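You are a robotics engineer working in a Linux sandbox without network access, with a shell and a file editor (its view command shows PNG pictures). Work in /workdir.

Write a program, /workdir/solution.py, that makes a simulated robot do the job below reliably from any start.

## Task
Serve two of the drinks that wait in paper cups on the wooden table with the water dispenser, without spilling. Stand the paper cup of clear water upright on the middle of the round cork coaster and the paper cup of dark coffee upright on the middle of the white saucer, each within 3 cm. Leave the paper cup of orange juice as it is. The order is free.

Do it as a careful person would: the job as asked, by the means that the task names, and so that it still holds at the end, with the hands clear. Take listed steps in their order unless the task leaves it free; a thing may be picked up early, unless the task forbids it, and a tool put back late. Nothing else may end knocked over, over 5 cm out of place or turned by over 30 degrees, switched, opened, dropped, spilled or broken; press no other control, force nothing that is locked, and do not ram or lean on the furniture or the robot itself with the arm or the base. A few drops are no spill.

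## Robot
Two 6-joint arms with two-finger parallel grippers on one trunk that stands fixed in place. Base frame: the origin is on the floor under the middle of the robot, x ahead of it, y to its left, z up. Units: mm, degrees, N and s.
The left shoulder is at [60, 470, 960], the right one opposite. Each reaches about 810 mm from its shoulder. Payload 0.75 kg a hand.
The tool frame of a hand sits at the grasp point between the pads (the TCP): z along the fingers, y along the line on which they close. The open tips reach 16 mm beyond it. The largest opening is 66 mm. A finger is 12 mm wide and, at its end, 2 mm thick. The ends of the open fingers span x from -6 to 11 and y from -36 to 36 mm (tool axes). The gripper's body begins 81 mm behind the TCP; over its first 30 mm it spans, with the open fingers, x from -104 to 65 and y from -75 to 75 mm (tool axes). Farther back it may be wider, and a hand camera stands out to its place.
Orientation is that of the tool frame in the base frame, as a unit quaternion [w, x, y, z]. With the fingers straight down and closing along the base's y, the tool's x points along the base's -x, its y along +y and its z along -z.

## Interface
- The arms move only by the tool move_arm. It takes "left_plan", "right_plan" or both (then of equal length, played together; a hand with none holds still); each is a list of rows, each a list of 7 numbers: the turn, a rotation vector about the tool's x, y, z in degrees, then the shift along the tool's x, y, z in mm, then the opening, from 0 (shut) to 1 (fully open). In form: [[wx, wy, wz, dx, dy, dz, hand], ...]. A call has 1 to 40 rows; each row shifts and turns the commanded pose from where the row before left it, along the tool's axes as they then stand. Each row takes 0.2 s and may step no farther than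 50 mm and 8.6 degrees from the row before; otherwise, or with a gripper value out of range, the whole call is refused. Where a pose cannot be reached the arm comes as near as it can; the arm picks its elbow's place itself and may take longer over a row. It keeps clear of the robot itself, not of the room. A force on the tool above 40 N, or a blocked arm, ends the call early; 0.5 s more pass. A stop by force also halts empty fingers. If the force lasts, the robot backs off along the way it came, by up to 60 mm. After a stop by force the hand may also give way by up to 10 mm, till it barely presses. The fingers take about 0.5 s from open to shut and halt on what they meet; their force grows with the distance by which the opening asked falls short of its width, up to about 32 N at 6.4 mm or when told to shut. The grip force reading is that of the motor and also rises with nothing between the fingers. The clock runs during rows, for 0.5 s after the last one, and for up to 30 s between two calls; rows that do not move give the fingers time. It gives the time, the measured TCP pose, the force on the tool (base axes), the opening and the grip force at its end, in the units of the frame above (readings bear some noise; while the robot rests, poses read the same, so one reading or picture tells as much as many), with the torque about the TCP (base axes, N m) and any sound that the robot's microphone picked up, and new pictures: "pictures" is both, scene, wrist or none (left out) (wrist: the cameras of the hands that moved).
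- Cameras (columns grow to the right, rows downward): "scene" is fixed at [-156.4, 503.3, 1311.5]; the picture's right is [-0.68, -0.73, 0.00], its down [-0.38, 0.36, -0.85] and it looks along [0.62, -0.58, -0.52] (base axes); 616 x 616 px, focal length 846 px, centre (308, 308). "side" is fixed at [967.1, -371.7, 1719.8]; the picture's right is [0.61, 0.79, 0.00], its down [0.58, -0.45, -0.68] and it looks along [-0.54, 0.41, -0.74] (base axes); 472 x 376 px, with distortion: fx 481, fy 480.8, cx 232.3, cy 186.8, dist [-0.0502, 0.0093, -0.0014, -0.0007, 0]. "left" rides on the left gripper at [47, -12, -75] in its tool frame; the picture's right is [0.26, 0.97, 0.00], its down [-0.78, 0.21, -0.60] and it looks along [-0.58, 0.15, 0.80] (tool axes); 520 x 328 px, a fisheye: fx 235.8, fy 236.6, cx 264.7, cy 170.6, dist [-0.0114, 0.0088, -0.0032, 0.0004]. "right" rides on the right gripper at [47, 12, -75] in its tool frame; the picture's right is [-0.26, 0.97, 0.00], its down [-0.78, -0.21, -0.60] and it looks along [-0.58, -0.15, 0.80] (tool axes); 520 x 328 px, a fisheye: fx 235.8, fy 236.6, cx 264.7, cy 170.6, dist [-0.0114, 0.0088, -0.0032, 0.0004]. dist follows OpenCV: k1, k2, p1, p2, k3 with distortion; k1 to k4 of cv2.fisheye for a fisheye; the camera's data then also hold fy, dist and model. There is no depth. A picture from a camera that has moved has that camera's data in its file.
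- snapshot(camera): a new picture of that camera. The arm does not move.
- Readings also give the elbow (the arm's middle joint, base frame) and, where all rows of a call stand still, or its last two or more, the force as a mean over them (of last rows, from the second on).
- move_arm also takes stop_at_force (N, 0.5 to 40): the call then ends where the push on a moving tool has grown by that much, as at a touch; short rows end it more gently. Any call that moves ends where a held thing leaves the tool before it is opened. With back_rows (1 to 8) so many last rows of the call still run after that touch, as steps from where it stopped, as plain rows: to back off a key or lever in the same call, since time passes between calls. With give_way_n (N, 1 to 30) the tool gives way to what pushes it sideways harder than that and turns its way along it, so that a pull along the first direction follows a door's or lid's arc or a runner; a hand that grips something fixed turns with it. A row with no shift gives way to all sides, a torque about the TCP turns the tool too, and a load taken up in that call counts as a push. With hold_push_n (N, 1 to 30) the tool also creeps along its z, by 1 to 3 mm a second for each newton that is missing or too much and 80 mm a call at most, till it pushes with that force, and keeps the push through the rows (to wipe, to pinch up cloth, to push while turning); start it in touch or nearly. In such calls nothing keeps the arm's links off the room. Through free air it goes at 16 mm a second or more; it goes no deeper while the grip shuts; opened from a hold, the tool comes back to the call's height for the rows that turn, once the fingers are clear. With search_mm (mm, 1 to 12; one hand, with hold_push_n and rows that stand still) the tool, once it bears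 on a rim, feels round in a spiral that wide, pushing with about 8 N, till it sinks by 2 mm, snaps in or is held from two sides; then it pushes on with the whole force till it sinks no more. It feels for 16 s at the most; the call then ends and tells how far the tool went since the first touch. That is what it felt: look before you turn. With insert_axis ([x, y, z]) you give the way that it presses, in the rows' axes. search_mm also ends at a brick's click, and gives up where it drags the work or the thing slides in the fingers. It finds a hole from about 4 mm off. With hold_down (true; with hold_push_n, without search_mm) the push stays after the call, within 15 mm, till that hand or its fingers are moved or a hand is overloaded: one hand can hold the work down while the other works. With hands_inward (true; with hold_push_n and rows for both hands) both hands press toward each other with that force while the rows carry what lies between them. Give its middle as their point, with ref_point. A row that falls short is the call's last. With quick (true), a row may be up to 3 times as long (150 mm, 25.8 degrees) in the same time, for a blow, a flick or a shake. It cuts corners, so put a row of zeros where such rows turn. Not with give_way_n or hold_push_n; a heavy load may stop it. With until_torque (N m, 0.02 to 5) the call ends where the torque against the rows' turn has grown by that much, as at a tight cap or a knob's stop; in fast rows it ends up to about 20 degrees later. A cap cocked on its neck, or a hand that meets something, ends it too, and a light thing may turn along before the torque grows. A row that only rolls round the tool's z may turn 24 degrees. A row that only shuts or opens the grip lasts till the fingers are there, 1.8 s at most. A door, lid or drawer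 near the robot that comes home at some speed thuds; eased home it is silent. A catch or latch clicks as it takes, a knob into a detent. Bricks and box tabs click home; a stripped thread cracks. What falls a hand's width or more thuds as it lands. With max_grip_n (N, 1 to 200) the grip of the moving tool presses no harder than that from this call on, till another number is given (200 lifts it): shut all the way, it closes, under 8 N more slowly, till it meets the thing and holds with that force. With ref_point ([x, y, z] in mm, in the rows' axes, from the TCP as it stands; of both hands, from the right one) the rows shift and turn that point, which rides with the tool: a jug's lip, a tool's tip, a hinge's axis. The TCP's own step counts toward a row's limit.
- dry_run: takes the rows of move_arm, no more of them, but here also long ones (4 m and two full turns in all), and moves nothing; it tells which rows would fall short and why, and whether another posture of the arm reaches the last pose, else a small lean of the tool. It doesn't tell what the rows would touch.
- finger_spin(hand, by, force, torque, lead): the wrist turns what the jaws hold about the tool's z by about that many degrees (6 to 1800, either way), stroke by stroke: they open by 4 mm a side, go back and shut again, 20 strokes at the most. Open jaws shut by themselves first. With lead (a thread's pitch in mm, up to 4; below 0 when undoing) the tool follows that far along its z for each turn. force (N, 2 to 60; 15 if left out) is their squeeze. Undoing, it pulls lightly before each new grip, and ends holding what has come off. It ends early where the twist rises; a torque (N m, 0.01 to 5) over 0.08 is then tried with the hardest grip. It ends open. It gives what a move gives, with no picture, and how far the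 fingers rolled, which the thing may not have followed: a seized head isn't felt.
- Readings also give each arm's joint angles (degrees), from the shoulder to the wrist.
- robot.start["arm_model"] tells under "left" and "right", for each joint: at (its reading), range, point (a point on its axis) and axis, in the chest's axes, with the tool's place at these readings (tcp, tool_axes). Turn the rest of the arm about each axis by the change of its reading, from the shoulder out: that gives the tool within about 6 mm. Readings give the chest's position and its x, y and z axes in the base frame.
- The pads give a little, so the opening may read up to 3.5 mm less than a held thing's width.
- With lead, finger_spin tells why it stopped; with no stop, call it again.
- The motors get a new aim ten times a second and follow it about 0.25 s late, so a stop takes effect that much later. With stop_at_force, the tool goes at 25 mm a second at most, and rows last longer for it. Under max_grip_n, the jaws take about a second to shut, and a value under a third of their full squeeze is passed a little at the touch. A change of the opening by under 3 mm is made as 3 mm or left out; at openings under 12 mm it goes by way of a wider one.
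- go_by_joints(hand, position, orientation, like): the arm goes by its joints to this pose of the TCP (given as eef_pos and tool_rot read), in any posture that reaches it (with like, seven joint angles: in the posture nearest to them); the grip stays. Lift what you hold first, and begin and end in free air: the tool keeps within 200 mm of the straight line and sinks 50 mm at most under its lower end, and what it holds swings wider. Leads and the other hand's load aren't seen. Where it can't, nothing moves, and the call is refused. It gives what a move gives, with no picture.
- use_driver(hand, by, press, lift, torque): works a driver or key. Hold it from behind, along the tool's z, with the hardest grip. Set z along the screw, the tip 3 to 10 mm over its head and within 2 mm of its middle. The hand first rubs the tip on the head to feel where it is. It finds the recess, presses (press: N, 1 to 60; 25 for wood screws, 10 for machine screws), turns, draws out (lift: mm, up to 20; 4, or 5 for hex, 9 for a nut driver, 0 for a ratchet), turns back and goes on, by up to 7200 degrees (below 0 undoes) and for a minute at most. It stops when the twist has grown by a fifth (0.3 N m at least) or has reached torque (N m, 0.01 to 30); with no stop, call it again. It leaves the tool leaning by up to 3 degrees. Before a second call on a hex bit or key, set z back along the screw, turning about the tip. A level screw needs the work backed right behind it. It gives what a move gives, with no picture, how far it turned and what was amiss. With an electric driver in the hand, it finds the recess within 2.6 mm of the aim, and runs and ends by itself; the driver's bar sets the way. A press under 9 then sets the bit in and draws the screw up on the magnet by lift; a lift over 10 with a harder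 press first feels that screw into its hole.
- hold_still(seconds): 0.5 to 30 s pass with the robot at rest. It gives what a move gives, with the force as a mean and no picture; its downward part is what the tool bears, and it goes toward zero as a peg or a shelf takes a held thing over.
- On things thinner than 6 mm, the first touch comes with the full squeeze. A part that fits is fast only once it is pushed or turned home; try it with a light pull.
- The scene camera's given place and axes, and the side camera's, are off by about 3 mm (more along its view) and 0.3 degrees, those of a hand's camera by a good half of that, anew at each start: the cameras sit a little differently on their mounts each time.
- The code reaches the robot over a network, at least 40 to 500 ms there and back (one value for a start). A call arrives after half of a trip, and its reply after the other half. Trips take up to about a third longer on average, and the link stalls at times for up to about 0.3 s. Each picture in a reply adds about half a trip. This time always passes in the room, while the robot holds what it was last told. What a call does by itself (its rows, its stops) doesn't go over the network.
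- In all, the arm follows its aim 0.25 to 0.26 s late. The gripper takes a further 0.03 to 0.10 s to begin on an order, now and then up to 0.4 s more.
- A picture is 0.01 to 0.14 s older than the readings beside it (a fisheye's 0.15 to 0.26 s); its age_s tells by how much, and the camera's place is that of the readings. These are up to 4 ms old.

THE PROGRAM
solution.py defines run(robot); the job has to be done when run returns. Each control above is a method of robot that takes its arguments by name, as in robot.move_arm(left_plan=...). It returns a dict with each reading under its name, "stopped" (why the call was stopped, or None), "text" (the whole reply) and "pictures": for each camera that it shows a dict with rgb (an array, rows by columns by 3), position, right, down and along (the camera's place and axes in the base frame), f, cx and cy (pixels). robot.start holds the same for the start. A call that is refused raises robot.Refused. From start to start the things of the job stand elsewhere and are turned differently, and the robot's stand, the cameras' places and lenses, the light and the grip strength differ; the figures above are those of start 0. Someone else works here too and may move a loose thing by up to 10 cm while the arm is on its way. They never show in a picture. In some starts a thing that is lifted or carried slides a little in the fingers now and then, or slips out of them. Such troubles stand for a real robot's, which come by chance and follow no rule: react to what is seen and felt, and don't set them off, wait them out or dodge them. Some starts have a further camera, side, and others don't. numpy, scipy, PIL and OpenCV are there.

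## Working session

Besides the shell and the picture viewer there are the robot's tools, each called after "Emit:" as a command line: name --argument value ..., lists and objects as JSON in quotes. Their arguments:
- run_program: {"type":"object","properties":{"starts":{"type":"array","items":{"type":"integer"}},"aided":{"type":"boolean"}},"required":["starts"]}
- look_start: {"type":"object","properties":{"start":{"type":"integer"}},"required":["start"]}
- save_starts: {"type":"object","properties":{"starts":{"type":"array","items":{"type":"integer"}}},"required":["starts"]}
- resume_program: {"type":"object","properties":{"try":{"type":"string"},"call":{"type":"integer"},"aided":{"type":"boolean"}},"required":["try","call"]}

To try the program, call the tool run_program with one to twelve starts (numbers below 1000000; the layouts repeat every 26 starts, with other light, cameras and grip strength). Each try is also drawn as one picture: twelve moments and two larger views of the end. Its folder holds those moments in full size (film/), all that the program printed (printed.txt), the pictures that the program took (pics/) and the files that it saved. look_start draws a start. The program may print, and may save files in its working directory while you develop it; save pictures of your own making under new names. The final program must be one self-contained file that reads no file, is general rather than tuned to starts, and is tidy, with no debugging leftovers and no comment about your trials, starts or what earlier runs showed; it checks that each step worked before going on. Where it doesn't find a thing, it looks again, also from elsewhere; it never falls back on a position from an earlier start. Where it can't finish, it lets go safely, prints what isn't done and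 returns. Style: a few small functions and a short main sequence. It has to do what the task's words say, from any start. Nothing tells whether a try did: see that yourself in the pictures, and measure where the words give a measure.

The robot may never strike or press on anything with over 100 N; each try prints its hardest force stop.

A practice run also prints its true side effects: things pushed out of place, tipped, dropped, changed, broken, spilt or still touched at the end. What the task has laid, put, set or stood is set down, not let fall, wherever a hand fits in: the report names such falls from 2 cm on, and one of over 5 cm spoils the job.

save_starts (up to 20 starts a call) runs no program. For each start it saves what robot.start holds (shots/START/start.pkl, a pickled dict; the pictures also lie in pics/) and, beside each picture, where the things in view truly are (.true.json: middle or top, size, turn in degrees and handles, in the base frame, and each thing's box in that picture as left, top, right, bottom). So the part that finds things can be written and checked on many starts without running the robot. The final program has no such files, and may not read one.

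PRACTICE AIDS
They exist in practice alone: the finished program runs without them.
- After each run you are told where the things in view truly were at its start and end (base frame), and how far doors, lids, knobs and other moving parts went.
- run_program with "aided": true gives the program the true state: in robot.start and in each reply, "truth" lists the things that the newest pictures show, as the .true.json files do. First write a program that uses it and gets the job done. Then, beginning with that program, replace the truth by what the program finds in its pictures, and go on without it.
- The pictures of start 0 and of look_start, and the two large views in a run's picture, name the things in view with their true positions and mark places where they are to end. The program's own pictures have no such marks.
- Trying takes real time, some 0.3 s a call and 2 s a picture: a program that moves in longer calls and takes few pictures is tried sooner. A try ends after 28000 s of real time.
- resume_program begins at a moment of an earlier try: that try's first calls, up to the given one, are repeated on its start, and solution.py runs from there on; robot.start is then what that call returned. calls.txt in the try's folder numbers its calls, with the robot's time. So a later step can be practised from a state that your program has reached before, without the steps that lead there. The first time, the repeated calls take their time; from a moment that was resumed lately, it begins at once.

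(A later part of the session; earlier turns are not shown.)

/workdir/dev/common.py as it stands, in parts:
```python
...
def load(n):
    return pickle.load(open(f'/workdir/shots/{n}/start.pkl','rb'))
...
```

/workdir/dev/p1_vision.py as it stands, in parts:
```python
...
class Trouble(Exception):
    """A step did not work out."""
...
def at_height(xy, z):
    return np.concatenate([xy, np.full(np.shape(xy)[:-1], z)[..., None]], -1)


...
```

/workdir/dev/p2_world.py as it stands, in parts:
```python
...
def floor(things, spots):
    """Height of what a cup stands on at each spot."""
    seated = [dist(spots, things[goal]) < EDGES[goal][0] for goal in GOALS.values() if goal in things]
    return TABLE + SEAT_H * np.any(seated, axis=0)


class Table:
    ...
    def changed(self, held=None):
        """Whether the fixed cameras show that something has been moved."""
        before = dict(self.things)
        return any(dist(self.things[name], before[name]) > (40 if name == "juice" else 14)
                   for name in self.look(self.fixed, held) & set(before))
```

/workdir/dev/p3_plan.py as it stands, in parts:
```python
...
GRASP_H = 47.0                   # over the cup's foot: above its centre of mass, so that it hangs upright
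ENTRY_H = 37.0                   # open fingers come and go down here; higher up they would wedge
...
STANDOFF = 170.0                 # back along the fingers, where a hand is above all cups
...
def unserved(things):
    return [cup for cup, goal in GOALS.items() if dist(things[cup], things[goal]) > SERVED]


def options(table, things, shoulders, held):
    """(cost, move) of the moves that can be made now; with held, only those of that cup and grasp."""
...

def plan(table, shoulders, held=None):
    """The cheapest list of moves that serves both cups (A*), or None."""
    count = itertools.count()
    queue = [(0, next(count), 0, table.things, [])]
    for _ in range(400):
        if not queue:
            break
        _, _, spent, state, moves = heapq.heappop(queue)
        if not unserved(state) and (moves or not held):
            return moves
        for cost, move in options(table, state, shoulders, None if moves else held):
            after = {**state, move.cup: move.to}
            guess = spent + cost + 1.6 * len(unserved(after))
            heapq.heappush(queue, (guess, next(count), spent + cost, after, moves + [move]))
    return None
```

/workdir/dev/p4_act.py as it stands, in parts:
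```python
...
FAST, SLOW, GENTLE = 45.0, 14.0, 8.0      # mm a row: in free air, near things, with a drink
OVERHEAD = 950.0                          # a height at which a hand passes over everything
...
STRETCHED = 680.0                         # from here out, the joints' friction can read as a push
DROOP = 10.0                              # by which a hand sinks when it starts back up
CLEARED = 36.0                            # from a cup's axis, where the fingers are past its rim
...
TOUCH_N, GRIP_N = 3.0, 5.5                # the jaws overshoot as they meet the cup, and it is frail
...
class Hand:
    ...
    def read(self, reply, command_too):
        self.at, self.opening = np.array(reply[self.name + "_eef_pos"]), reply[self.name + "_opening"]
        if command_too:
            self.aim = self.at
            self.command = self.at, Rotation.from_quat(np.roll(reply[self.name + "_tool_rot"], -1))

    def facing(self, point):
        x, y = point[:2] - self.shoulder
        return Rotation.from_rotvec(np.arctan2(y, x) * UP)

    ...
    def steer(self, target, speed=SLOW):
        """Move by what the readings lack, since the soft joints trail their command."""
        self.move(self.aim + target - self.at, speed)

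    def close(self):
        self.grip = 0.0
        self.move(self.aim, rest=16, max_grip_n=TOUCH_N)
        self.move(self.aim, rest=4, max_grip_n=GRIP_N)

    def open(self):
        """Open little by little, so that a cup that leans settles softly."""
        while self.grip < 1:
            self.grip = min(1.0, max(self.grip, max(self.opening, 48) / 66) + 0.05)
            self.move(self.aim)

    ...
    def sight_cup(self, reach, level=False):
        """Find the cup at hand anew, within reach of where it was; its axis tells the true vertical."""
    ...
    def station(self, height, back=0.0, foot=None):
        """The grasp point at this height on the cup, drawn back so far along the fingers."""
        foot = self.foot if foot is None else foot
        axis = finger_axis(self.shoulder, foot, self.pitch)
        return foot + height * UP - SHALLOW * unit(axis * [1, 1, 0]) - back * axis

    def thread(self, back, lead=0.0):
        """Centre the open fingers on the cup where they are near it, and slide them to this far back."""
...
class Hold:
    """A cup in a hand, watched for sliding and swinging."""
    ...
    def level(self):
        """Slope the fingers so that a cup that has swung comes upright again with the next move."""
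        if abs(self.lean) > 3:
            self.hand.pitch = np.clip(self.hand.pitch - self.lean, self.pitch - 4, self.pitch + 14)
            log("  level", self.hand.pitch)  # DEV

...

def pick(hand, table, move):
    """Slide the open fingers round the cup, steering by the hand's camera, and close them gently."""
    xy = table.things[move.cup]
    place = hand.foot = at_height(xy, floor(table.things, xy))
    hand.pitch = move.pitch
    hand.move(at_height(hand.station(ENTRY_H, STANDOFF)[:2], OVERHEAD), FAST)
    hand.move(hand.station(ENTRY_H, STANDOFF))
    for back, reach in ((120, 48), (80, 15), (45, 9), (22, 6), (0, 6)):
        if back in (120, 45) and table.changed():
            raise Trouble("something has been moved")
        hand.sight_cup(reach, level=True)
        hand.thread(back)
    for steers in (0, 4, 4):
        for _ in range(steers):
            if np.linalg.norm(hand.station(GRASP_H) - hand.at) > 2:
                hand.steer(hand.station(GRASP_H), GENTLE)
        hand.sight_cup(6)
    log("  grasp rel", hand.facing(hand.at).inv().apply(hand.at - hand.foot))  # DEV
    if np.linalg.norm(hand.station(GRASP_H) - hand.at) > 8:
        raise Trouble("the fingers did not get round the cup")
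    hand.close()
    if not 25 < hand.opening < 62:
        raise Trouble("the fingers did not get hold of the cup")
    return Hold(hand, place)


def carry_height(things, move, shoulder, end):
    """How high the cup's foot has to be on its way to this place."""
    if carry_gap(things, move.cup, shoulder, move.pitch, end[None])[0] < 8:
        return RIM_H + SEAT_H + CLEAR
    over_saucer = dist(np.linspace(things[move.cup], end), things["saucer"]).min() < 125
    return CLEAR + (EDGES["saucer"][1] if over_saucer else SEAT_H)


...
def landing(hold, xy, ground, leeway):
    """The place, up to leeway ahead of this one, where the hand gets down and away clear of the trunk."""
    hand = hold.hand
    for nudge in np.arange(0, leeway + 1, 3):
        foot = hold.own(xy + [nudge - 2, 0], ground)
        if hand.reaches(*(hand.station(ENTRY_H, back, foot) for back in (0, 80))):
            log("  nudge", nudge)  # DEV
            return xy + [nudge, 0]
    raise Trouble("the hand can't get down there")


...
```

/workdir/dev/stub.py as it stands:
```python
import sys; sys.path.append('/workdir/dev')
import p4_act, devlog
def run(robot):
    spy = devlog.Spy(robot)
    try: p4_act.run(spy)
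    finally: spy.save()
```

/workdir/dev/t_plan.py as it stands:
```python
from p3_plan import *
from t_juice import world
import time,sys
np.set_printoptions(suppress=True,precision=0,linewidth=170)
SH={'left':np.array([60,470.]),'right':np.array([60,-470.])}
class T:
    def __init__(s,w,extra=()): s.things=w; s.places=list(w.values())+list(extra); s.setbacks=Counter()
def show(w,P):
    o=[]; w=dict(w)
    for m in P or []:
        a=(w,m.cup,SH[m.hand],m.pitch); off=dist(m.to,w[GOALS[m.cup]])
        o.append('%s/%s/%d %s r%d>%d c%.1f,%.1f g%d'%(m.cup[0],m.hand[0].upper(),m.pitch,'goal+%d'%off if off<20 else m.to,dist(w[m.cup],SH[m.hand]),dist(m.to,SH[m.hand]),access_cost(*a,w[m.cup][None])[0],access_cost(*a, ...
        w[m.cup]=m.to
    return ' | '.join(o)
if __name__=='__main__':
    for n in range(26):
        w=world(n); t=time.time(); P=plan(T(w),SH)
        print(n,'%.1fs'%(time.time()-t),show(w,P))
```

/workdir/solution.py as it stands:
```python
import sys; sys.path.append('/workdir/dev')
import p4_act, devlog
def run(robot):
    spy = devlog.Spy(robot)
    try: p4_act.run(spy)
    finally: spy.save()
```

```bash
cd /workdir; python dev/t_exit.py runs/026_*; grep -h "PLAN\|error\|disc" runs/026_start{32,58}/log.txt | cut -c1-200; python - <<'E'
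import pickle
for s in (32,58):
    C=pickle.load(open('/workdir/runs/026_start%d/log.pkl'%s,'rb')); k=0
    for i,c in enumerate(C):
        if c[0]=='dry_run' and 'fall short' in c[2]['text'] and k<6: print(s,i,len(c[1]['left_plan']),c[2]['text'][:330].replace('\n',' ')); k+=1
E
sed -n '1,/grasp rel/p' runs/026_start43/log.txt | tail -22 | cut -c1-150
```

```text
== runs/026_start29
 grasp [-1.2 0.8 53.3] slide -15 tilt max 7 lev [39] | down 13/2(9/-1) 12/2(7/-1) 10/2(6/-2) 7/2(3/-3) | out -6,2,39 4,1,32 19,1,47 30,1,53 51,0,71 | moved [356, 101, 797, 2] [356, 99, 796, 0]
 grasp [-3. 0.3 53. ] slide 0 tilt max 2 lev [] | down 21/2(22/-3) 13/2(13/-2) 7/2(7/-2) 6/0(6/-0) | out 2,1,47 4,2,36 23,0,27 34,0,61 53,2,68 | moved [530, -67, 796, 0] [531, -67, 796, 0]
== runs/026_start31
 grasp [-4.1 0.3 47.2] slide -2 tilt max 4 lev [42] | down 9/3(9/3) 7/3(7/3) 7/2(7/2) 6/0(6/0) | out 4,-1,40 5,-1,37 20,-1,41 31,0,54 51,1,70 | moved [352, 98, 796, 0] [352, 98, 796, 0]
 grasp [-4.4 -1.1 48.4] slide 0 tilt max 2 lev [47] | down 8/1(9/1) 7/1(7/1) 7/1(8/1) 6/0(8/-1) | out 6,1,45 5,-1,45 14,-2,26 25,0,61 44,0,76 | moved [496, -56, 796, 0] [496, -56, 796, 0]
== runs/026_start32
 grasp [-5.1 -0.1 48.7] slide -0 tilt max 2 lev [37] | down 6/1(5/0) 6/0(5/0) 6/0(5/0) 6/0(4/0) | out 4,-1,43 4,-2,36 27,1,39 28,1,55 58,-1,72 | moved [373, 6, 796, 0] [373, 6, 796, 0]
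 grasp [-5.3 -0.4 47.4] slide -0 tilt max 2 lev [] | down 8/2(7/-2) 4/2(3/-1) 0/0(-1/-0) 0/0(-1/0) | out 3,-1,44 5,-1,38 16,-0,43 27,-1,60 43,-1,76 | moved [404, 183, 790, 0] [404, 183, 790, 0]
== runs/026_start43
 grasp [1.3 1.1 56.1] slide 0 tilt max 0 lev [] | down  | out  | moved None None
 grasp [-3.2 -0.7 46.8] slide -9 tilt max 8 lev [45] | down 13/4(9/-1) 11/4(7/-2) 8/4(4/-2) 7/3(3/-1) | out -4,-3,42 4,0,38 25,-0,48 23,0,50 48,-1,74 | moved [338, 116, 797, 3] [338, 116, 797, 3]
 grasp [-3.1 -0.2 51.6] slide 0 tilt max 2 lev [] | down 8/2(9/-2) 5/2(5/-2) 0/1(1/-1) 0/0(-1/1) | out 2,-2,42 2,1,42 24,-0,25 28,0,56 50,-1,70 | moved [556, 41, 790, 0] [556, 40, 790, 0]
 grasp [-3.7 -1.4 47.1] slide -0 tilt max 6 lev [38] | down 12/1(10/2) 8/1(7/3) 6/1(5/3) 6/1(5/4) | out 5,0,45 12,-0,38 18,-1,34 24,-0,52 51,-1,70 | moved [548, -99, 796, 1] [548, -99, 796, 1]
== runs/026_start45
 grasp [-3.5 -0.3 46.5] slide -0 tilt max 2 lev [] | down 13/2(11/-2) 7/2(5/-2) 6/1(5/-1) 6/0(4/0) | out 1,1,44 5,1,36 21,1,30 27,-0,60 44,-1,75 | moved [516, -21, 796, 0] [516, -21, 796, 0]
 grasp [-4. 0.6 48.8] slide 0 tilt max 1 lev [] | down 14/1(14/-1) 9/1(10/-1) 6/0(6/-1) 6/0(6/0) | out 1,-0,43 1,-0,39 29,2,45 27,-0,53 46,-0,65 | moved [402, 131, 796, 0] [402, 131, 796, 0]
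== runs/026_start58
 grasp [-3.9 0.2 47.8] slide -0 tilt max 4 lev [37] | down 9/4(8/1) 7/3(6/0) 7/2(5/-1) 6/0(4/-2) | out 1,2,43 5,-2,38 25,-0,39 28,1,56 59,-1,73 | moved [372, 9, 796, 0] [372, 9, 796, 0]
 grasp [-4.6 0.3 49. ] slide -0 tilt max 2 lev [] | down 9/2(8/-1) 3/1(2/-1) 0/0(-1/0) 0/0(-1/0) | out 0,-4,44 4,1,39 20,-0,42 26,-0,60 43,-2,77 | moved [403, 176, 790, 0] [403, 176, 790, 0]
 grasp [-5.5 -0.3 47.2] slide 0 tilt max 2 lev [] | down 7/2(6/-1) 2/1(1/-1) 0/0(-1/0) 0/0(-2/1) | out 1,-4,44 5,1,37 18,-1,45 26,-2,58 42,-3,78 | moved [403, 168, 790, 0] [403, 168, 790, 0]
 grasp [-6.2 0.1 46.8] slide -0 tilt max 2 lev [] | down 9/2(9/-2) 5/2(4/-2) 0/1(0/-1) 0/0(-0/1) | out 3,-2,46 5,-0,37 17,-1,45 29,-2,56 45,-0,74 | moved [402, 166, 790, 0] [402, 166, 790, 0]
PLAN [Move(cup='water', hand='right', pitch=34.0, to=array([378.8,   6.4])), Move(cup='coffee', hand='left', pitch=44.0, to=array([272.1, 120.8]))]
#36  error [ -8.9 -14.4   2. ]
  disc 0.27 seen-guess [ 2.1  2.2 -3. ]
PLAN [Move(cup='coffee', hand='left', pitch=44.0, to=array([272.4, 119.7]))]
#122  error [  6.3 -30.7   3.4]
  disc 0.44 seen-guess [ 5.1  6.5 -1.3]
PLAN None
PLAN [Move(cup='water', hand='right', pitch=34.0, to=array([375.5,   1.8])), Move(cup='coffee', hand='left', pitch=44.0, to=array([270.9, 111.6]))]
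#34  error [-6.7 -9.   0.8]
  disc 0.26 seen-guess [-1.2 -4.2 -0.9]
PLAN [Move(cup='coffee', hand='left', pitch=44.0, to=array([270.6, 109.4]))]
#116  error [  3.9 -27.5   2.6]
  disc 0.40 seen-guess [-2.5  4.3 -0.5]
PLAN [Move(cup='coffee', hand='left', pitch=44.0, to=array([271.1, 111.4]))]
#207  error [  1.  -26.5   2.9]
  disc 0.41 seen-guess [-5.1  0.   2.5]
PLAN [Move(cup='coffee', hand='left', pitch=39.0, to=array([277.3, 111.1]))]
#298  error [  0.2 -29.4   3.2]
  disc 0.39 seen-guess [-7.9  2.   2.7]
PLAN None
32 136 21 left hand would fall short: row 7, 8, 9, 12, 13 (row 7: the arm would meet the robot's body; short by 10.0 mm and 0.0 degrees; another posture of the arm reaches the last pose)
32 137 21 left hand would fall short: row 8, 9, 13, 14, 15, 16, 17, 18, 19, 20 (row 8: the arm would meet the robot's body; short by 6.0 mm and 0.0 degrees; another posture of the arm reaches the last pose)
32 138 21 left hand would fall short: row 8, 9, 14, 15, 16, 17, 18, 19, 20 (row 8: the arm would meet the robot's body; short by 4.0 mm and 0.0 degrees; another posture of the arm reaches the last pose)
32 139 21 left hand would fall short: row 8, 9 (row 8: the arm would meet the robot's body; short by 4.0 mm and 0.0 degrees; another posture of the arm reaches the last pose)
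32 140 21 left hand would fall short: row 8, 9 (row 8: the arm would meet the robot's body; short by 4.0 mm and 0.0 degrees; another posture of the arm reaches the last pose)
32 141 21 left hand would fall short: row 8, 9 (row 8: the arm would meet the robot's body; short by 4.0 mm and 0.0 degrees; another posture of the arm reaches the last pose)
58 130 21 left hand would fall short: row 6, 7, 8, 9 (row 6: the arm would meet the robot's body; short by 8.0 mm and 0.0 degrees; another posture of the arm reaches the last pose)
58 131 21 left hand would fall short: row 6, 7, 8, 9 (row 6: the arm would meet the robot's body; short by 6.0 mm and 0.0 degrees; another posture of the arm reaches the last pose)
58 132 21 left hand would fall short: row 8, 9, 13, 14, 15, 16, 17, 18, 19, 20 (row 8: the arm would meet the robot's body; short by 7.0 mm and 0.0 degrees; another posture of the arm reaches the last pose)
58 133 21 left hand would fall short: row 8, 9, 14, 15, 16, 17, 18, 19, 20 (row 8: the arm would meet the robot's body; short by 6.0 mm and 0.0 degrees; another posture of the arm reaches the last pose)
58 134 21 left hand would fall short: row 8, 9 (row 8: the arm would meet the robot's body; short by 6.0 mm and 0.0 degrees; another posture of the arm reaches the last pose)
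58 135 21 left hand would fall short: row 8, 9 (row 8: the arm would meet the robot's body; short by 6.0 mm and 0.0 degrees; another posture of the arm reaches the last pose)
  look scene:#13    saucer [327.4 115.5] 0.99;    coaster [ 537.7 -101.2] 0.89;    juice [582.8 415.2] 0.88;    coffee [493.6 197.3] 0.82;    water [5
  look side:#14    saucer [332.4 119.3] 0.94;    coaster [539.2 -98.6] 0.73;    coffee [498.5 199. ] 0.69;    juice [587.9 415.5] 0.65;    water [580.
#15  cup fit 0.85 foot-tcp [ 70.4   2.1 -80.8] lean [ 4.1 -2.2]
#16 t26.6 L 6 rows d [-2.1  1.9 34.1] at [468.9 215.4 804.9] open 65.9 0.0 F [-10.    6.4   5.7] j456 [  0.3 -26.8  -2.3]  
#17  cup fit 0.89 foot-tcp [ 40.6  -0.1 -61.1] lean [ 2.5 -2.1]
#18 t29.1 L 5 rows d [-1.3 -0.1 21.4] at [483.8 206.1 793.1] open 65.9 0.1 F [-11.9   6.4   6.3] j456 [  0.2 -26.3  -2.3]  
#19  cup fit 0.71 foot-tcp [ 22.8   0.6 -49.2] lean [ 1.7 -2.3]
#20 t31.6 L 5 rows d [-1.1  0.6 21.9] at [499.3 196.9 780.9] open 65.9 0.0 F [-11.9   4.6   6.9] j456 [  0.6 -25.   -3.1]  
#21  cup fit 0.51 foot-tcp [  4.2   1.2 -36.7] lean [ 2.1 -1.9]
#22 t34.1 L 5 rows d [-8.   1.6 -6.4] at [498.6 198.8 778.1] open 65.9 0.1 F [-0.2 -2.3 -8.1] j456 [  0.2 -23.8  -2.9]  
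#23 t35.9 L 5 rows d [-11.3   0.5  -6.8] at [499.2 199.5 786.7] open 65.9 0.1 F [  2.6  -3.1 -12.2] j456 [ -0.1 -21.7  -2.8]  
#24 t37.2 L 3 rows d [-4.3 -0.7 -1.8] at [499.8 199.6 789.8] open 65.9 0.2 F [  0.8  -0.2 -11.4] j456 [  0.3 -20.9  -2.9]  
#25 t38.6 L 3 rows d [-1.6 -1.3 -0.3] at [499.9 199.2 792.1] open 65.9 0.1 F [  1.1   1.6 -11.5] j456 [  0.6 -20.6  -3. ]  
#26  cup fit 0.62 foot-tcp [  5.8  -1.2 -48.7] lean [ 2.9 -2.3]
#27 t40.7 L 3 rows d [ 0.5 -1.2  2.1] at [499.6 196.7 793.3] open 65.9 0.1 F [-5.1  3.  -6.6] j456 [  0.6 -20.4  -3.2]  
        TRUE paper cup [503.0, 195.0, 790.0] tilt 0
#28 t42.1 L 3 rows d [2.2 1.  1.9] at [500.  195.9 793.9] open 65.9 0.0 F [-5.8  2.5 -0.8] j456 [  0.  -20.3  -2.7]  
        TRUE paper cup [502.0, 195.0, 790.0] tilt 0
#29 t43.5 L 3 rows d [3.2 1.5 1.7] at [502.7 196.3 796.3] open 65.9 0.1 F [-5.1  4.1  3.1] j456 [  0.7 -21.   -3.2]  
#30 t45.0 L 4 rows d [ 6.2 -0.4  1.5] at [505.  195.  799.9] open 65.9 0.0 F [ 1.8 -2.2  6.3] j456 [  0.7 -22.2  -3.3]  
#31  cup fit 0.51 foot-tcp [ -1.3  -1.1 -56.1] lean [ 0.1 -3.1]
  grasp rel [ 1.3  1.1 56.1]
```

```bash
cd /workdir/dev && python - <<'E'
p=open('p3_plan.py').read()
old=p[p.index("def plan(table"):]
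p=p.replace(old,'''def plan(table, shoulders, held=None):
    """The cheapest list of moves found (by A*) that serves both cups, or None."""
    count, visited = itertools.count(), set()
    queue = [(0, next(count), 0, table.things, [])]
    while queue and len(visited) < 200:
        _, _, spent, state, moves = heapq.heappop(queue)
        if not unserved(state) and (moves or not held):
            return moves
        key = tuple(np.ravel([state[cup] for cup in GOALS]))
        if key not in visited:
            visited.add(key)
            for cost, move in options(table, state, shoulders, None if moves else held):
                after = {**state, move.cup: move.to}
                guess = spent + cost + 1.6 * len(unserved(after))
                heapq.heappush(queue, (guess, next(count), spent + cost, after, moves + [move]))
    return next((moves for *_, state, moves in sorted(queue) if not unserved(state)), None)
''')
open('p3_plan.py','w').write(p)
p=open('p4_act.py').read()
p=p.replace("DROOP = 10.0 ","DROOP = 14.0 ").replace("abs(self.lean) > 3:","abs(self.lean) > 4:")
p=p.replace("hand.station(ENTRY_H, back, foot) for","hand.station(ENTRY_H + DROOP / 2, back, foot) for")
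old=p[p.index("def pick(hand"):p.index("def carry_height")]
p=p.replace(old,'''def approach(hand, table):
    """Slide the open fingers round the cup, low down, steering by the hand's camera."""
    hand.move(at_height(hand.station(ENTRY_H, STANDOFF)[:2], OVERHEAD), FAST)
    hand.move(hand.station(ENTRY_H, STANDOFF))
    for back, reach in ((120, 48), (80, 15), (45, 9), (22, 6), (0, 6)):
        if back in (120, 45) and table.changed():
            raise Trouble("something has been moved")
        hand.sight_cup(reach, level=True)
        hand.thread(back)


def pick(hand, table, move):
    """Take the cup gently. The fingers creep up to the grasp from below: sticky joints don't reverse well."""
    xy = table.things[move.cup]
    place = hand.foot = at_height(xy, floor(table.things, xy))
    hand.pitch = move.pitch
    approach(hand, table)
    hand.sight_cup(6)
    for leeway in (3.5, 5, 8):
        for _ in range(5):
            if hand.at[2] < hand.station(GRASP_H)[2] - 2:
                hand.steer(hand.station(GRASP_H), GENTLE)
        hand.sight_cup(6)
        log("  grasp rel" if np.linalg.norm(hand.station(GRASP_H) - hand.at) < leeway else "  retry", hand.facing(hand.at).inv().apply(hand.at - hand.foot))  # DEV
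        if np.linalg.norm(hand.station(GRASP_H) - hand.at) < leeway:
            hand.close()
            return Hold(hand, place)
        hand.steer(hand.station(ENTRY_H))
        hand.thread(0)
    raise Trouble("the fingers did not get round the cup")


''')
p=p.replace('''        self.move(self.aim, rest=4, max_grip_n=GRIP_N)
''','''        self.move(self.aim, rest=4, max_grip_n=GRIP_N)
        if not 25 < self.opening < 62:
            raise Trouble("the fingers did not get hold of the cup")
''')
open('p4_act.py','w').write(p)
E
python t_plan.py | cut -c1-150 | awk '{print $1,$2,NF}' | tr '\n' ';'; cp stub.py ../solution.py
```

```text
0 0.2s 13;1 0.1s 13;2 0.2s 13;3 0.2s 13;4 6.2s 20;5 0.2s 13;6 5.6s 13;7 0.1s 13;8 0.1s 13;9 0.1s 13;10 0.8s 20;11 13.0s 20;12 2.0s 20;13 4.4s 20;14 0.2s 13;15 5.1s 20;16 2.0s 20;17 0.9s 20;18 0.2s 13;19 0.2s 13;20 1.0s 20;21 0.2s 13;22 0.2s 13;23 0.2s 13;24 0.1s 13;25 0.1s 13;
```

Emit:
run_program --starts '[32,58,84,29,43,46]' --aided true

```text
start 32: the program ran to its end; ended at 211 s after 174 calls; force stops 0; side effects: none; picture: runs/027_start32/film.png
truly, at the start (base frame, mm): paper cup middle [475.0, 75.0, 790.0], turned -3.0 degrees; coaster top [376.0, 4.0, 756.0], turned 51.0 degrees; paper cup middle [398.0, 183.0, 790.0], turned 86.0 degrees; saucer top [267.0, 115.0, 756.0], turned -45.0 degrees; coaster middle [376.0, 4.0, 753.0], turned 51.0 degrees; saucer middle [267.0, 115.0, 760.0], turned -45.0 degrees; paper cup middle [521.0, 412.0, 790.0], turned -45.0 degrees; hot tap lever middle [763.0, -65.0, 913.0], turned to -0.0 degrees (shut 0.0, open 13.0)
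truly, at the end (base frame, mm): paper cup middle [375.0, 11.0, 796.0], turned 2.0 degrees; coaster top [376.0, 5.0, 756.0], turned 51.0 degrees; paper cup middle [282.0, 120.0, 796.0], turned 68.0 degrees; saucer top [267.0, 115.0, 756.0], turned -45.0 degrees; saucer middle [267.0, 115.0, 760.0], turned -45.0 degrees; coaster middle [376.0, 5.0, 753.0], turned 51.0 degrees; paper cup middle [521.0, 412.0, 790.0], turned -45.0 degrees
truly, parts that move: hot tap lever turns from 0 (shut) to 13 (open) degrees: -0 at the start, -0 to -0 on the way, -0 at the end; cold tap lever turns from 0 (shut) to 13 (open) degrees: -0 at the start, -0 to -0 on the way, -0 at the end
Not done: the left hand can't get clear of the cup.

start 58: the program ran to its end; ended at 271 s after 170 calls; force stops 0; side effects: none; picture: runs/027_start58/film.png
truly, at the start (base frame, mm): paper cup middle [475.0, 75.0, 790.0], turned -3.0 degrees; coaster top [376.0, 4.0, 756.0], turned 51.0 degrees; paper cup middle [398.0, 183.0, 790.0], turned 86.0 degrees; saucer top [267.0, 115.0, 756.0], turned -45.0 degrees; coaster middle [376.0, 4.0, 753.0], turned 51.0 degrees; saucer middle [267.0, 115.0, 760.0], turned -45.0 degrees; paper cup middle [521.0, 412.0, 790.0], turned -45.0 degrees; hot tap lever middle [763.0, -65.0, 913.0], turned to -0.0 degrees (shut 0.0, open 13.0)
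truly, at the end (base frame, mm): paper cup middle [375.0, 8.0, 796.0], turned 0.0 degrees; coaster top [377.0, 5.0, 756.0], turned 51.0 degrees; paper cup middle [283.0, 113.0, 796.0], turned 66.0 degrees; saucer top [267.0, 115.0, 756.0], turned -45.0 degrees; paper cup middle [521.0, 412.0, 790.0], turned -45.0 degrees; saucer middle [267.0, 115.0, 760.0], turned -45.0 degrees
truly, parts that move: hot tap lever turns from 0 (shut) to 13 (open) degrees: -0 at the start, -0 to -0 on the way, -0 at the end; cold tap lever turns from 0 (shut) to 13 (open) degrees: -0 at the start, -0 to -0 on the way, -0 at the end
The coffee is on the saucer.
The water is on the coaster.

start 84: the program ran to its end; ended at 223 s after 176 calls; force stops 0; side effects: none; picture: runs/027_start84/film.png
truly, at the start (base frame, mm): paper cup middle [475.0, 75.0, 790.0], turned -3.0 degrees; coaster top [376.0, 4.0, 756.0], turned 51.0 degrees; paper cup middle [398.0, 183.0, 790.0], turned 87.0 degrees; saucer top [267.0, 115.0, 756.0], turned -45.0 degrees; paper cup middle [521.0, 412.0, 790.0], turned -45.0 degrees; coaster middle [376.0, 4.0, 753.0], turned 51.0 degrees; saucer middle [267.0, 115.0, 760.0], turned -45.0 degrees; hot tap lever middle [763.0, -64.0, 913.0], turned to -0.0 degrees (shut 0.0, open 13.0)
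truly, at the end (base frame, mm): paper cup middle [368.0, 6.0, 796.0], turned 1.0 degrees; coaster top [377.0, 4.0, 756.0], turned 51.0 degrees; paper cup middle [281.0, 115.0, 796.0], turned 69.0 degrees; saucer top [267.0, 115.0, 756.0], turned -45.0 degrees; saucer middle [267.0, 115.0, 760.0], turned -45.0 degrees; coaster middle [377.0, 4.0, 753.0], turned 51.0 degrees; paper cup middle [521.0, 412.0, 790.0], turned -45.0 degrees
truly, parts that move: hot tap lever turns from 0 (shut) to 13 (open) degrees: -0 at the start, -0 to -0 on the way, -0 at the end; cold tap lever turns from 0 (shut) to 13 (open) degrees: -0 at the start, -0 to -0 on the way, -0 at the end
Not done: the left hand can't get clear of the cup.

start 29: the program ran to its end; ended at 234 s after 159 calls; force stops 0; side effects: none; picture: runs/027_start29/film.png
truly, at the start (base frame, mm): paper cup middle [606.0, 69.0, 790.0], turned 9.0 degrees; coaster top [532.0, -66.0, 756.0], turned 131.0 degrees; paper cup middle [531.0, 236.0, 790.0], turned 159.0 degrees; saucer top [356.0, 96.0, 756.0], turned -31.0 degrees; saucer middle [356.0, 96.0, 760.0], turned -31.0 degrees; coaster middle [532.0, -66.0, 753.0], turned 131.0 degrees; paper cup middle [640.0, 456.0, 790.0], turned -45.0 degrees
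truly, at the end (base frame, mm): paper cup middle [537.0, -67.0, 796.0], turned -2.0 degrees; coaster top [531.0, -66.0, 756.0], turned 131.0 degrees; paper cup middle [352.0, 96.0, 796.0], turned 139.0 degrees; saucer top [356.0, 96.0, 756.0], turned -31.0 degrees; paper cup middle [640.0, 456.0, 790.0], turned -45.0 degrees; saucer middle [356.0, 96.0, 760.0], turned -31.0 degrees; coaster middle [531.0, -66.0, 753.0], turned 131.0 degrees
truly, parts that move: hot tap lever turns from 0 (shut) to 13 (open) degrees: -0 at the start, -0 to -0 on the way, -0 at the end; cold tap lever turns from 0 (shut) to 13 (open) degrees: -0 at the start, -0 to -0 on the way, -0 at the end; dispenser power switch turns from -12 (shut) to 12 (open) degrees: -12 at the start, -12 to -12 on the way, -12 at the end
The coffee is on the saucer.
The water is on the coaster.

start 43: the program ran to its end; ended at 341 s after 233 calls; force stops 0; side effects: none; picture: runs/027_start43/film.png
truly, at the start (base frame, mm): paper cup middle [584.0, 57.0, 790.0], turned 10.0 degrees; coaster top [543.0, -100.0, 756.0], turned 120.0 degrees; paper cup middle [503.0, 196.0, 790.0], turned -172.0 degrees; saucer top [338.0, 115.0, 756.0], turned -45.0 degrees; saucer middle [338.0, 115.0, 760.0], turned -45.0 degrees; coaster middle [543.0, -100.0, 753.0], turned 120.0 degrees; paper cup middle [593.0, 412.0, 790.0], turned -45.0 degrees
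truly, at the end (base frame, mm): paper cup middle [546.0, -102.0, 796.0], turned -4.0 degrees; coaster top [543.0, -100.0, 756.0], turned 119.0 degrees; paper cup middle [341.0, 110.0, 796.0], turned 168.0 degrees; saucer top [338.0, 115.0, 756.0], turned -45.0 degrees; paper cup middle [593.0, 412.0, 790.0], turned -45.0 degrees; saucer middle [338.0, 115.0, 760.0], turned -45.0 degrees; coaster middle [543.0, -100.0, 753.0], turned 119.0 degrees
truly, parts that move: hot tap lever turns from 0 (shut) to 13 (open) degrees: -0 at the start, -0 to -0 on the way, -0 at the end; cold tap lever turns from 0 (shut) to 13 (open) degrees: -0 at the start, -0 to -0 on the way, -0 at the end
The coffee is on the saucer.
The water is on the coaster.

start 46: the program ran to its end; ended at 336 s after 216 calls; force stops 0; side effects: none; picture: runs/027_start46/film.png
truly, at the start (base frame, mm): paper cup middle [541.0, 81.0, 790.0], turned -174.0 degrees; coaster top [565.0, -100.0, 756.0], turned -32.0 degrees; paper cup middle [500.0, 220.0, 790.0], turned 43.0 degrees; saucer top [324.0, 147.0, 756.0], turned 122.0 degrees; saucer middle [324.0, 147.0, 760.0], turned 122.0 degrees; coaster middle [565.0, -100.0, 753.0], turned -32.0 degrees; paper cup middle [593.0, 409.0, 790.0], turned -45.0 degrees; hot tap lever middle [763.0, -65.0, 913.0], turned to -0.0 degrees (shut 0.0, open 13.0)
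truly, at the end (base frame, mm): paper cup middle [577.0, -98.0, 796.0], turned 173.0 degrees; coaster top [565.0, -99.0, 756.0], turned -32.0 degrees; paper cup middle [325.0, 146.0, 796.0], turned 26.0 degrees; saucer top [324.0, 147.0, 756.0], turned 122.0 degrees; paper cup middle [593.0, 409.0, 790.0], turned -45.0 degrees; saucer middle [324.0, 147.0, 760.0], turned 122.0 degrees; coaster middle [565.0, -99.0, 753.0], turned -32.0 degrees
truly, parts that move: hot tap lever turns from 0 (shut) to 13 (open) degrees: -0 at the start, -0 to -0 on the way, -0 at the end; cold tap lever turns from 0 (shut) to 13 (open) degrees: -0 at the start, -0 to -0 on the way, -0 at the end; dispenser power switch turns from -12 (shut) to 12 (open) degrees: -12 at the start, -12 to -12 on the way, -12 at the end; dispenser heat switch turns from -12 (shut) to 12 (open) degrees: -12 at the start, -12 to -12 on the way, -12 at the end
The coffee is on the saucer.
The water is on the coaster.
```

```bash
cd /workdir; python dev/t_exit.py runs/027_start{29,43,46,58} | cut -c1-260; grep -c retry runs/027_*/log.txt; for s in 32 84; do tac runs/027_start$s/log.txt | sed '/slip match/q' | tac | sed -E 's/ +/ /g; s/left hand fell short: //; s/the arm would meet the robot.s body//; s/F \[[^]]*\]//' | cut -c1-190 | tail -n +7 | head -30; grep nudge runs/027_start$s/log.txt; done
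```

```text
== runs/027_start29
 grasp [-5.9 -1.4 45.4] slide -13 tilt max 7 lev [40] | down 19/5(18/1) 14/5(13/1) 10/6(10/2) 9/7(9/4) | out -1,-0,46 4,1,37 26,2,52 29,-0,51 44,-0,68 | moved [354, 92, 799, 7] [354, 92, 799, 7]
 grasp [-5. 1.9 46.9] slide -0 tilt max 2 lev [] | down 9/2(8/-1) 8/2(7/-2) 8/2(7/-2) 6/0(5/0) | out 5,2,44 5,0,38 20,1,31 30,1,57 50,2,70 | moved [538, -66, 796, 0] [537, -67, 796, 0]
== runs/027_start43
 grasp [-6. 0.7 47.7] slide 0 tilt max 3 lev [] | down 16/3(15/-3) 12/3(10/-2) 7/1(6/-1) 6/0(4/0) | out 2,-3,42 3,1,39 22,0,46 29,0,55 50,-1,68 | moved [341, 111, 796, 0] [341, 111, 796, 0]
 grasp [-5.3 -1.3 47. ] slide -0 tilt max 3 lev [] | down 10/2(10/-2) 5/2(5/-2) 0/1(0/-1) 0/0(-1/0) | out 2,-3,44 3,1,41 23,0,29 28,1,56 50,-1,68 | moved [558, 36, 790, 0] [558, 36, 790, 0]
 grasp [-2.9 -1.2 47.9] slide -0 tilt max 3 lev [39] | down 6/1(5/1) 6/0(5/0) 6/0(5/-0) 6/0(5/-1) | out 7,-1,42 9,-1,30 17,-1,43 30,-0,53 50,0,69 | moved [546, -102, 796, 0] [546, -102, 796, 0]
== runs/027_start46
 grasp [-4.3 0.8 45.1] slide -2 tilt max 4 lev [44] | down 7/0(5/-0) 6/0(6/-0) 6/0(5/-1) 6/0(6/-1) | out 7,2,37 9,-1,35 14,-2,52 28,2,56 47,1,74 | moved [325, 146, 796, 0] [325, 146, 796, 0]
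 grasp [-4.6 -0.3 47.1] slide -0 tilt max 2 lev [] | down 29/2(29/-3) 13/2(13/-2) 5/2(5/-2) 0/0(-0/-0) | out 2,-1,47 2,-1,40 22,-0,32 29,-0,57 50,0,69 | moved [554, 33, 790, 0] [554, 32, 790, 0]
 grasp [-3.3 -1.5 45.1] slide -0 tilt max 2 lev [] | down 23/2(23/-3) 12/2(12/-2) 7/2(7/-1) 6/0(6/1) | out 2,1,47 4,-0,37 24,-3,32 28,0,55 51,1,69 | moved [577, -98, 796, 0] [577, -98, 796, 0]
== runs/027_start58
 grasp [-4.1 0.4 45.9] slide -0 tilt max 2 lev [] | down 14/2(13/-2) 8/2(6/-1) 6/1(4/-0) 6/1(4/0) | out 3,3,45 5,-1,36 24,-2,47 28,-0,56 59,1,73 | moved [375, 7, 796, 1] [375, 7, 796, 1]
 grasp [-5.9 0.1 47.1] slide 0 tilt max 2 lev [] | down 11/2(10/-2) 7/2(7/-2) 7/1(6/-1) 6/0(6/-0) | out 6,-2,44 !7.7] ["left hand out of reach, approached as far as the arm can: row 1 (row 1: the arm wou !7.7] ["left hand out of reach, approached as far as the
runs/027_start29/log.txt:0
runs/027_start32/log.txt:0
runs/027_start43/log.txt:0
runs/027_start46/log.txt:0
runs/027_start58/log.txt:0
runs/027_start84/log.txt:0
 TRUE paper cup [282.0, 120.0, 796.0] tilt 0
#144 t184.2 L 3 rows d [0. 0. 0.] at [263.4 105.6 803.4] open 65.4 0.1  j456 [ -0.5 -26.2 -7.5] 
#145 t185.3 L 3 rows d [0. 0. 0.] at [263.6 105.5 803.5] open 65.4 0.0  j456 [ -0.5 -26.3 -7.5] 
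#146 t186.7 L 4 rows d [ 5. 0.5 -0.5] at [263.6 105.4 803.4] open 65.4 0.0  j456 [ -0.5 -26.3 -7.5] 
#147 cup fit 0.58 foot-tcp [ -0.7 -2.3 -43.8] lean [-7.3 -5.2]
#148 t188.4 L 3 rows d [-0.3 -2.3 -0. ] at [263.7 105.4 803.4] open 65.4 0.0  j456 [ -0.2 -26.3 -7.4] 
#149 t189.6 L 3 rows d [-0.3 -2.4 0. ] at [261.9 105. 802.8] open 65.4 0.0  j456 [ 0.1 -26. -7.6] 
#150 t190.4 L 3 rows d [ 7.6 -1.7 0.7] at [261.9 104.9 802.8] open 65.4 0.1  j456 [ 0.1 -26. -7.6] ["left hand out of reach, approached as far as the arm can: row 1 (row 1: ; short by 4.0 mm
#151 t191.4 L 4 rows d [ 6.6 -3.4 -0.3] at [261.9 104.8 802.8] open 65.4 0.0  j456 [ 0.1 -26. -7.6] ["left hand out of reach, approached as far as the arm can: row 2 (row 2: ; short by 4.0 m
#152 t192.5 L 4 rows d [ 6.6 -3.4 -0.4] at [261.9 104.7 802.8] open 65.4 0.1  j456 [ 0.1 -26. -7.6] ["left hand out of reach, approached as far as the arm can: row 2 (row 2: ; short by 4.0 m
#153 cup fit 0.56 foot-tcp [ 1.7 0.3 -43. ] lean [-2.8 -3.6]
#154 t194.5 L 5 rows d [ -4.2 0.8 -21.5] at [255.9 114.5 809.5] open 65.4 0.0  j456 [ 0.5 -25.8 -8.1] 
#155 cup fit 0.57 foot-tcp [ 11.9 -0.7 -48.4] lean [-3.3 -3.4]
#156 t195.8 L 4 rows d [ 2.4 -1. -16.8] at [255.7 114.8 809.4] open 65.4 0.0  j456 [ 0.5 -25.8 -8.1] ["left hand out of reach, approached as far as the arm can: row 1 (row 1: ; short by 4.0 
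#157 t196.6 L 5 rows d [ -4.7 0.8 -25.1] at [255.6 114.9 809.4] open 65.4 0.1  j456 [ 0.5 -25.8 -8.1] ["left hand out of reach, approached as far as the arm can: row 1 (row 1: ; short by 3.0
#158 t197.4 L 5 rows d [ -4.8 0.8 -25. ] at [255.5 115. 809.4] open 65.4 0.1  j456 [ 0.5 -25.8 -8.1] ["left hand out of reach, approached as far as the arm can: row 1 (row 1: ; short by 4.0 
#159 cup fit 0.59 foot-tcp [ 12.4 -0.7 -48.1] lean [-3.4 -3.6]
#160 t198.9 L 7 rows d [ 1.4 -0.7 -41.6] at [255.5 115.3 809.4] open 65.4 0.0  j456 [ 0.5 -25.8 -8.1] ["left hand out of reach, approached as far as the arm can: row 2 (row 2: ; short by 8.0
#161 t199.9 L 7 rows d [ 1.2 -0.8 -41.4] at [255.4 115.4 809.4] open 65.4 0.0  j456 [ 0.5 -25.8 -8.1] ["left hand out of reach, approached as far as the arm can: row 2 (row 2: ; short by 8.0
#162 t200.7 L 7 rows d [ 1.1 -0.8 -41.3] at [255.4 115.5 809.5] open 65.4 0.1  j456 [ 0.5 -25.8 -8.1] ["left hand out of reach, approached as far as the arm can: row 1 (row 1: ; short by 3.0
#163 cup fit 0.58 foot-tcp [ 12.7 -0.7 -48. ] lean [-3.5 -3.6]
#164 t202.1 L 7 rows d [ 1.2 -0.8 -41.5] at [255.3 115.6 809.6] open 65.4 0.0  j456 [ 0.5 -25.8 -8.1] ["left hand out of reach, approached as far as the arm can: row 2 (row 2: ; short by 7.0
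#165 t203.1 L 7 rows d [ 1.2 -0.7 -41.3] at [255.2 115.7 809.6] open 65.4 0.1  j456 [ 0.5 -25.8 -8.1] ["left hand out of reach, approached as far as the arm can: row 2 (row 2: ; short by 8.0
#166 t204.1 L 7 rows d [ 1.1 -0.7 -41.2] at [255.2 115.7 809.7] open 65.4 0.0  j456 [ 0.5 -25.8 -8.1] ["left hand out of reach, approached as far as the arm can: row 2 (row 2: ; short by 7.0
#167 cup fit 0.58 foot-tcp [ 12.6 -0.8 -48. ] lean [-3.8 -3.8]
#168 t205.6 L 7 rows d [ 1.2 -0.8 -41.6] at [255.1 115.7 809.8] open 65.4 0.0  j456 [ 0.5 -25.8 -8.1] ["left hand out of reach, approached as far as the arm can: row 2 (row 2: ; short by 7.0
#169 t206.4 L 7 rows d [ 1.3 -0.8 -41.5] at [255.1 115.8 809.9] open 65.4 0.1  j456 [ 0.5 -25.8 -8.1] ["left hand out of reach, approached as far as the arm can: row 1 (row 1: ; short by 3.0
#170 t207.4 L 7 rows d [ 1.3 -0.8 -41.4] at [255. 115.6 809.9] open 65.4 0.1  j456 [ 0.4 -25.8 -8.1] ["left hand out of reach, approached as far as the arm can: row 2 (row 2: ; short by 7.0 
#171 cup fit 0.58 foot-tcp [ 12.7 -0.5 -48.2] lean [-3.7 -3.7]
#172 t208.7 L 7 rows d [ 1.4 -0.6 -41.4] at [255. 115.6 810. ] open 65.4 0.1  j456 [ 0.4 -25.8 -8.1] ["left hand out of reach, approached as far as the arm can: row 1 (row 1: ; short by 3.0 
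  nudge 0.0
  nudge 9.0
#146 t194.0 L 3 rows d [0. 0. 0.] at [259.2 106. 803.9] open 66.0 0.0  j456 [ 0.1 -26. -8.3] 
#147 t195.2 L 3 rows d [3.3 1.8 2.5] at [259.7 105.7 803.3] open 66.0 0.0  j456 [ -0.3 -26.6 -7.8] 
#148 cup fit 0.62 foot-tcp [ 4.7 -0.4 -43.7] lean [-1.2 -4.2]
#149 t196.7 L 3 rows d [ 4.7 -1.1 4.6] at [259.7 105.9 803.2] open 66.0 0.1  j456 [ -0.3 -26.6 -7.8] ["left hand out of reach, approached as far as the arm can: row 1 (row 1: ; short by 3.0 
#150 t197.5 L 3 rows d [3.5 1.3 7.6] at [259.7 106. 803.1] open 66.0 0.1  j456 [ -0.3 -26.6 -7.8] ["left hand out of reach, approached as far as the arm can: row 1 (row 1: ; short by 4.0 mm 
#151 t198.4 L 3 rows d [3.3 1.3 7.6] at [259.8 106.1 803. ] open 66.0 0.0  j456 [ -0.3 -26.7 -7.8] ["left hand out of reach, approached as far as the arm can: row 1 (row 1: ; short by 4.0 mm
#152 cup fit 0.62 foot-tcp [ 4.7 -0.9 -43.5] lean [-1.3 -4.5]
#153 t200.6 L 5 rows d [ -6.1 -0. -18.9] at [255. 115.5 811.5] open 66.0 0.0  j456 [ 0.3 -24.7 -8.1] 
#154 cup fit 0.54 foot-tcp [ 19.2 -2.1 -57.1] lean [-4.2 -4.8]
#155 t202.4 L 3 rows d [-0.3 -2.1 0. ] at [254.7 115.9 811.4] open 66.0 0.0  j456 [ 0.3 -24.6 -8.1] 
#156 t203.7 L 3 rows d [-0.3 -2. 0. ] at [254.5 116.3 811.2] open 66.0 0.1  j456 [ 0.3 -24.6 -8.1] 
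#157 t204.9 L 3 rows d [-0.3 -2.1 0. ] at [254.7 115.7 812.1] open 66.0 0.1  j456 [ 0.3 -25.1 -7.9] 
#158 t205.8 L 3 rows d [ 3.9 -2.5 -4.9] at [254.6 115.9 812. ] open 66.0 0.1  j456 [ 0.7 -25.1 -8.2] ["left hand out of reach, approached as far as the arm can: row 1 (row 1: ; short by 4.0 
#159 t206.9 L 5 rows d [-3.8 -8.8 -9.6] at [254.4 116. 812. ] open 66.0 0.1  j456 [ 0.7 -25.1 -8.2] ["left hand out of reach, approached as far as the arm can: row 2 (row 2: ; short by 5.0 m
#160 t208.0 L 5 rows d [-3.9 -8.6 -9.4] at [254.3 116.2 812. ] open 66.0 0.1  j456 [ 0.7 -25.1 -8.2] ["left hand out of reach, approached as far as the arm can: row 2 (row 2: ; short by 5.0 
#161 cup fit 0.54 foot-tcp [ 16.2 -2.6 -51.9] lean [-1.4 -5.4]
#162 t209.6 L 7 rows d [ 1.5 -2.5 -36.3] at [253.9 116.5 811.9] open 66.0 0.0  j456 [ 0.7 -25.1 -8.3] ["left hand out of reach, approached as far as the arm can: row 2 (row 2: ; short by 7.0
#163 t210.6 L 7 rows d [ 1.2 -2.3 -36. ] at [253.8 116.6 812. ] open 66.0 0.1  j456 [ 0.7 -25.1 -8.3] ["left hand out of reach, approached as far as the arm can: row 2 (row 2: ; short by 7.0
#164 t211.7 L 7 rows d [ 1.2 -2.2 -35.9] at [253.7 116.7 812. ] open 66.0 0.2  j456 [ 0.7 -25.1 -8.3] ["left hand out of reach, approached as far as the arm can: row 2 (row 2: ; short by 7.0
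#165 cup fit 0.55 foot-tcp [ 16.9 -2.3 -51.8] lean [-1.1 -5.1]
#166 t213.3 L 7 rows d [ 1. -2.2 -35.8] at [253.6 116.7 812.1] open 66.0 0.1  j456 [ 0.7 -25. -8.3] ["left hand out of reach, approached as far as the arm can: row 2 (row 2: ; short by 7.0 m
#167 t214.4 L 7 rows d [ 1.1 -2.1 -35.7] at [253.5 116.8 812.1] open 66.0 0.0  j456 [ 0.7 -25. -8.3] ["left hand out of reach, approached as far as the arm can: row 2 (row 2: ; short by 6.0 
#168 t215.4 L 7 rows d [ 1. -2. -35.6] at [253.4 116.8 812.2] open 66.0 0.0  j456 [ 0.7 -25. -8.3] ["left hand out of reach, approached as far as the arm can: row 2 (row 2: ; short by 7.0 mm
#169 cup fit 0.54 foot-tcp [ 16.9 -2. -52.3] lean [-1.5 -5.3]
#170 t217.1 L 7 rows d [ 1.4 -2. -35.5] at [253.4 116.5 812.4] open 66.0 0.1  j456 [ 0.7 -25. -8.3] ["left hand out of reach, approached as far as the arm can: row 2 (row 2: ; short by 7.0 m
#171 t218.1 L 7 rows d [ 1.7 -1.9 -35.6] at [253.4 116.5 812.5] open 66.0 0.2  j456 [ 0.7 -25. -8.3] ["left hand out of reach, approached as far as the arm can: row 2 (row 2: ; short by 6.0 
#172 t219.2 L 7 rows d [ 1.8 -1.9 -35.5] at [253.4 116.5 812.5] open 66.0 0.1  j456 [ 0.7 -25. -8.3] ["left hand out of reach, approached as far as the arm can: row 2 (row 2: ; short by 7.0 
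#173 cup fit 0.54 foot-tcp [ 16.5 -1.6 -52.5] lean [-1.5 -4.3]
#174 t220.9 L 7 rows d [ 1.9 -1.6 -35.6] at [253.3 116.5 812.7] open 66.0 0.1  j456 [ 0.7 -25. -8.3] ["left hand out of reach, approached as far as the arm can: row 2 (row 2: ; short by 7.0 
#175 t222.0 L 7 rows d [ 2. -1.5 -35.5] at [253.3 116.5 812.7] open 66.0 0.1  j456 [ 0.7 -25. -8.3] ["left hand out of reach, approached as far as the arm can: row 2 (row 2: ; short by 6.0 m
  nudge 0.0
  nudge 15.0
```

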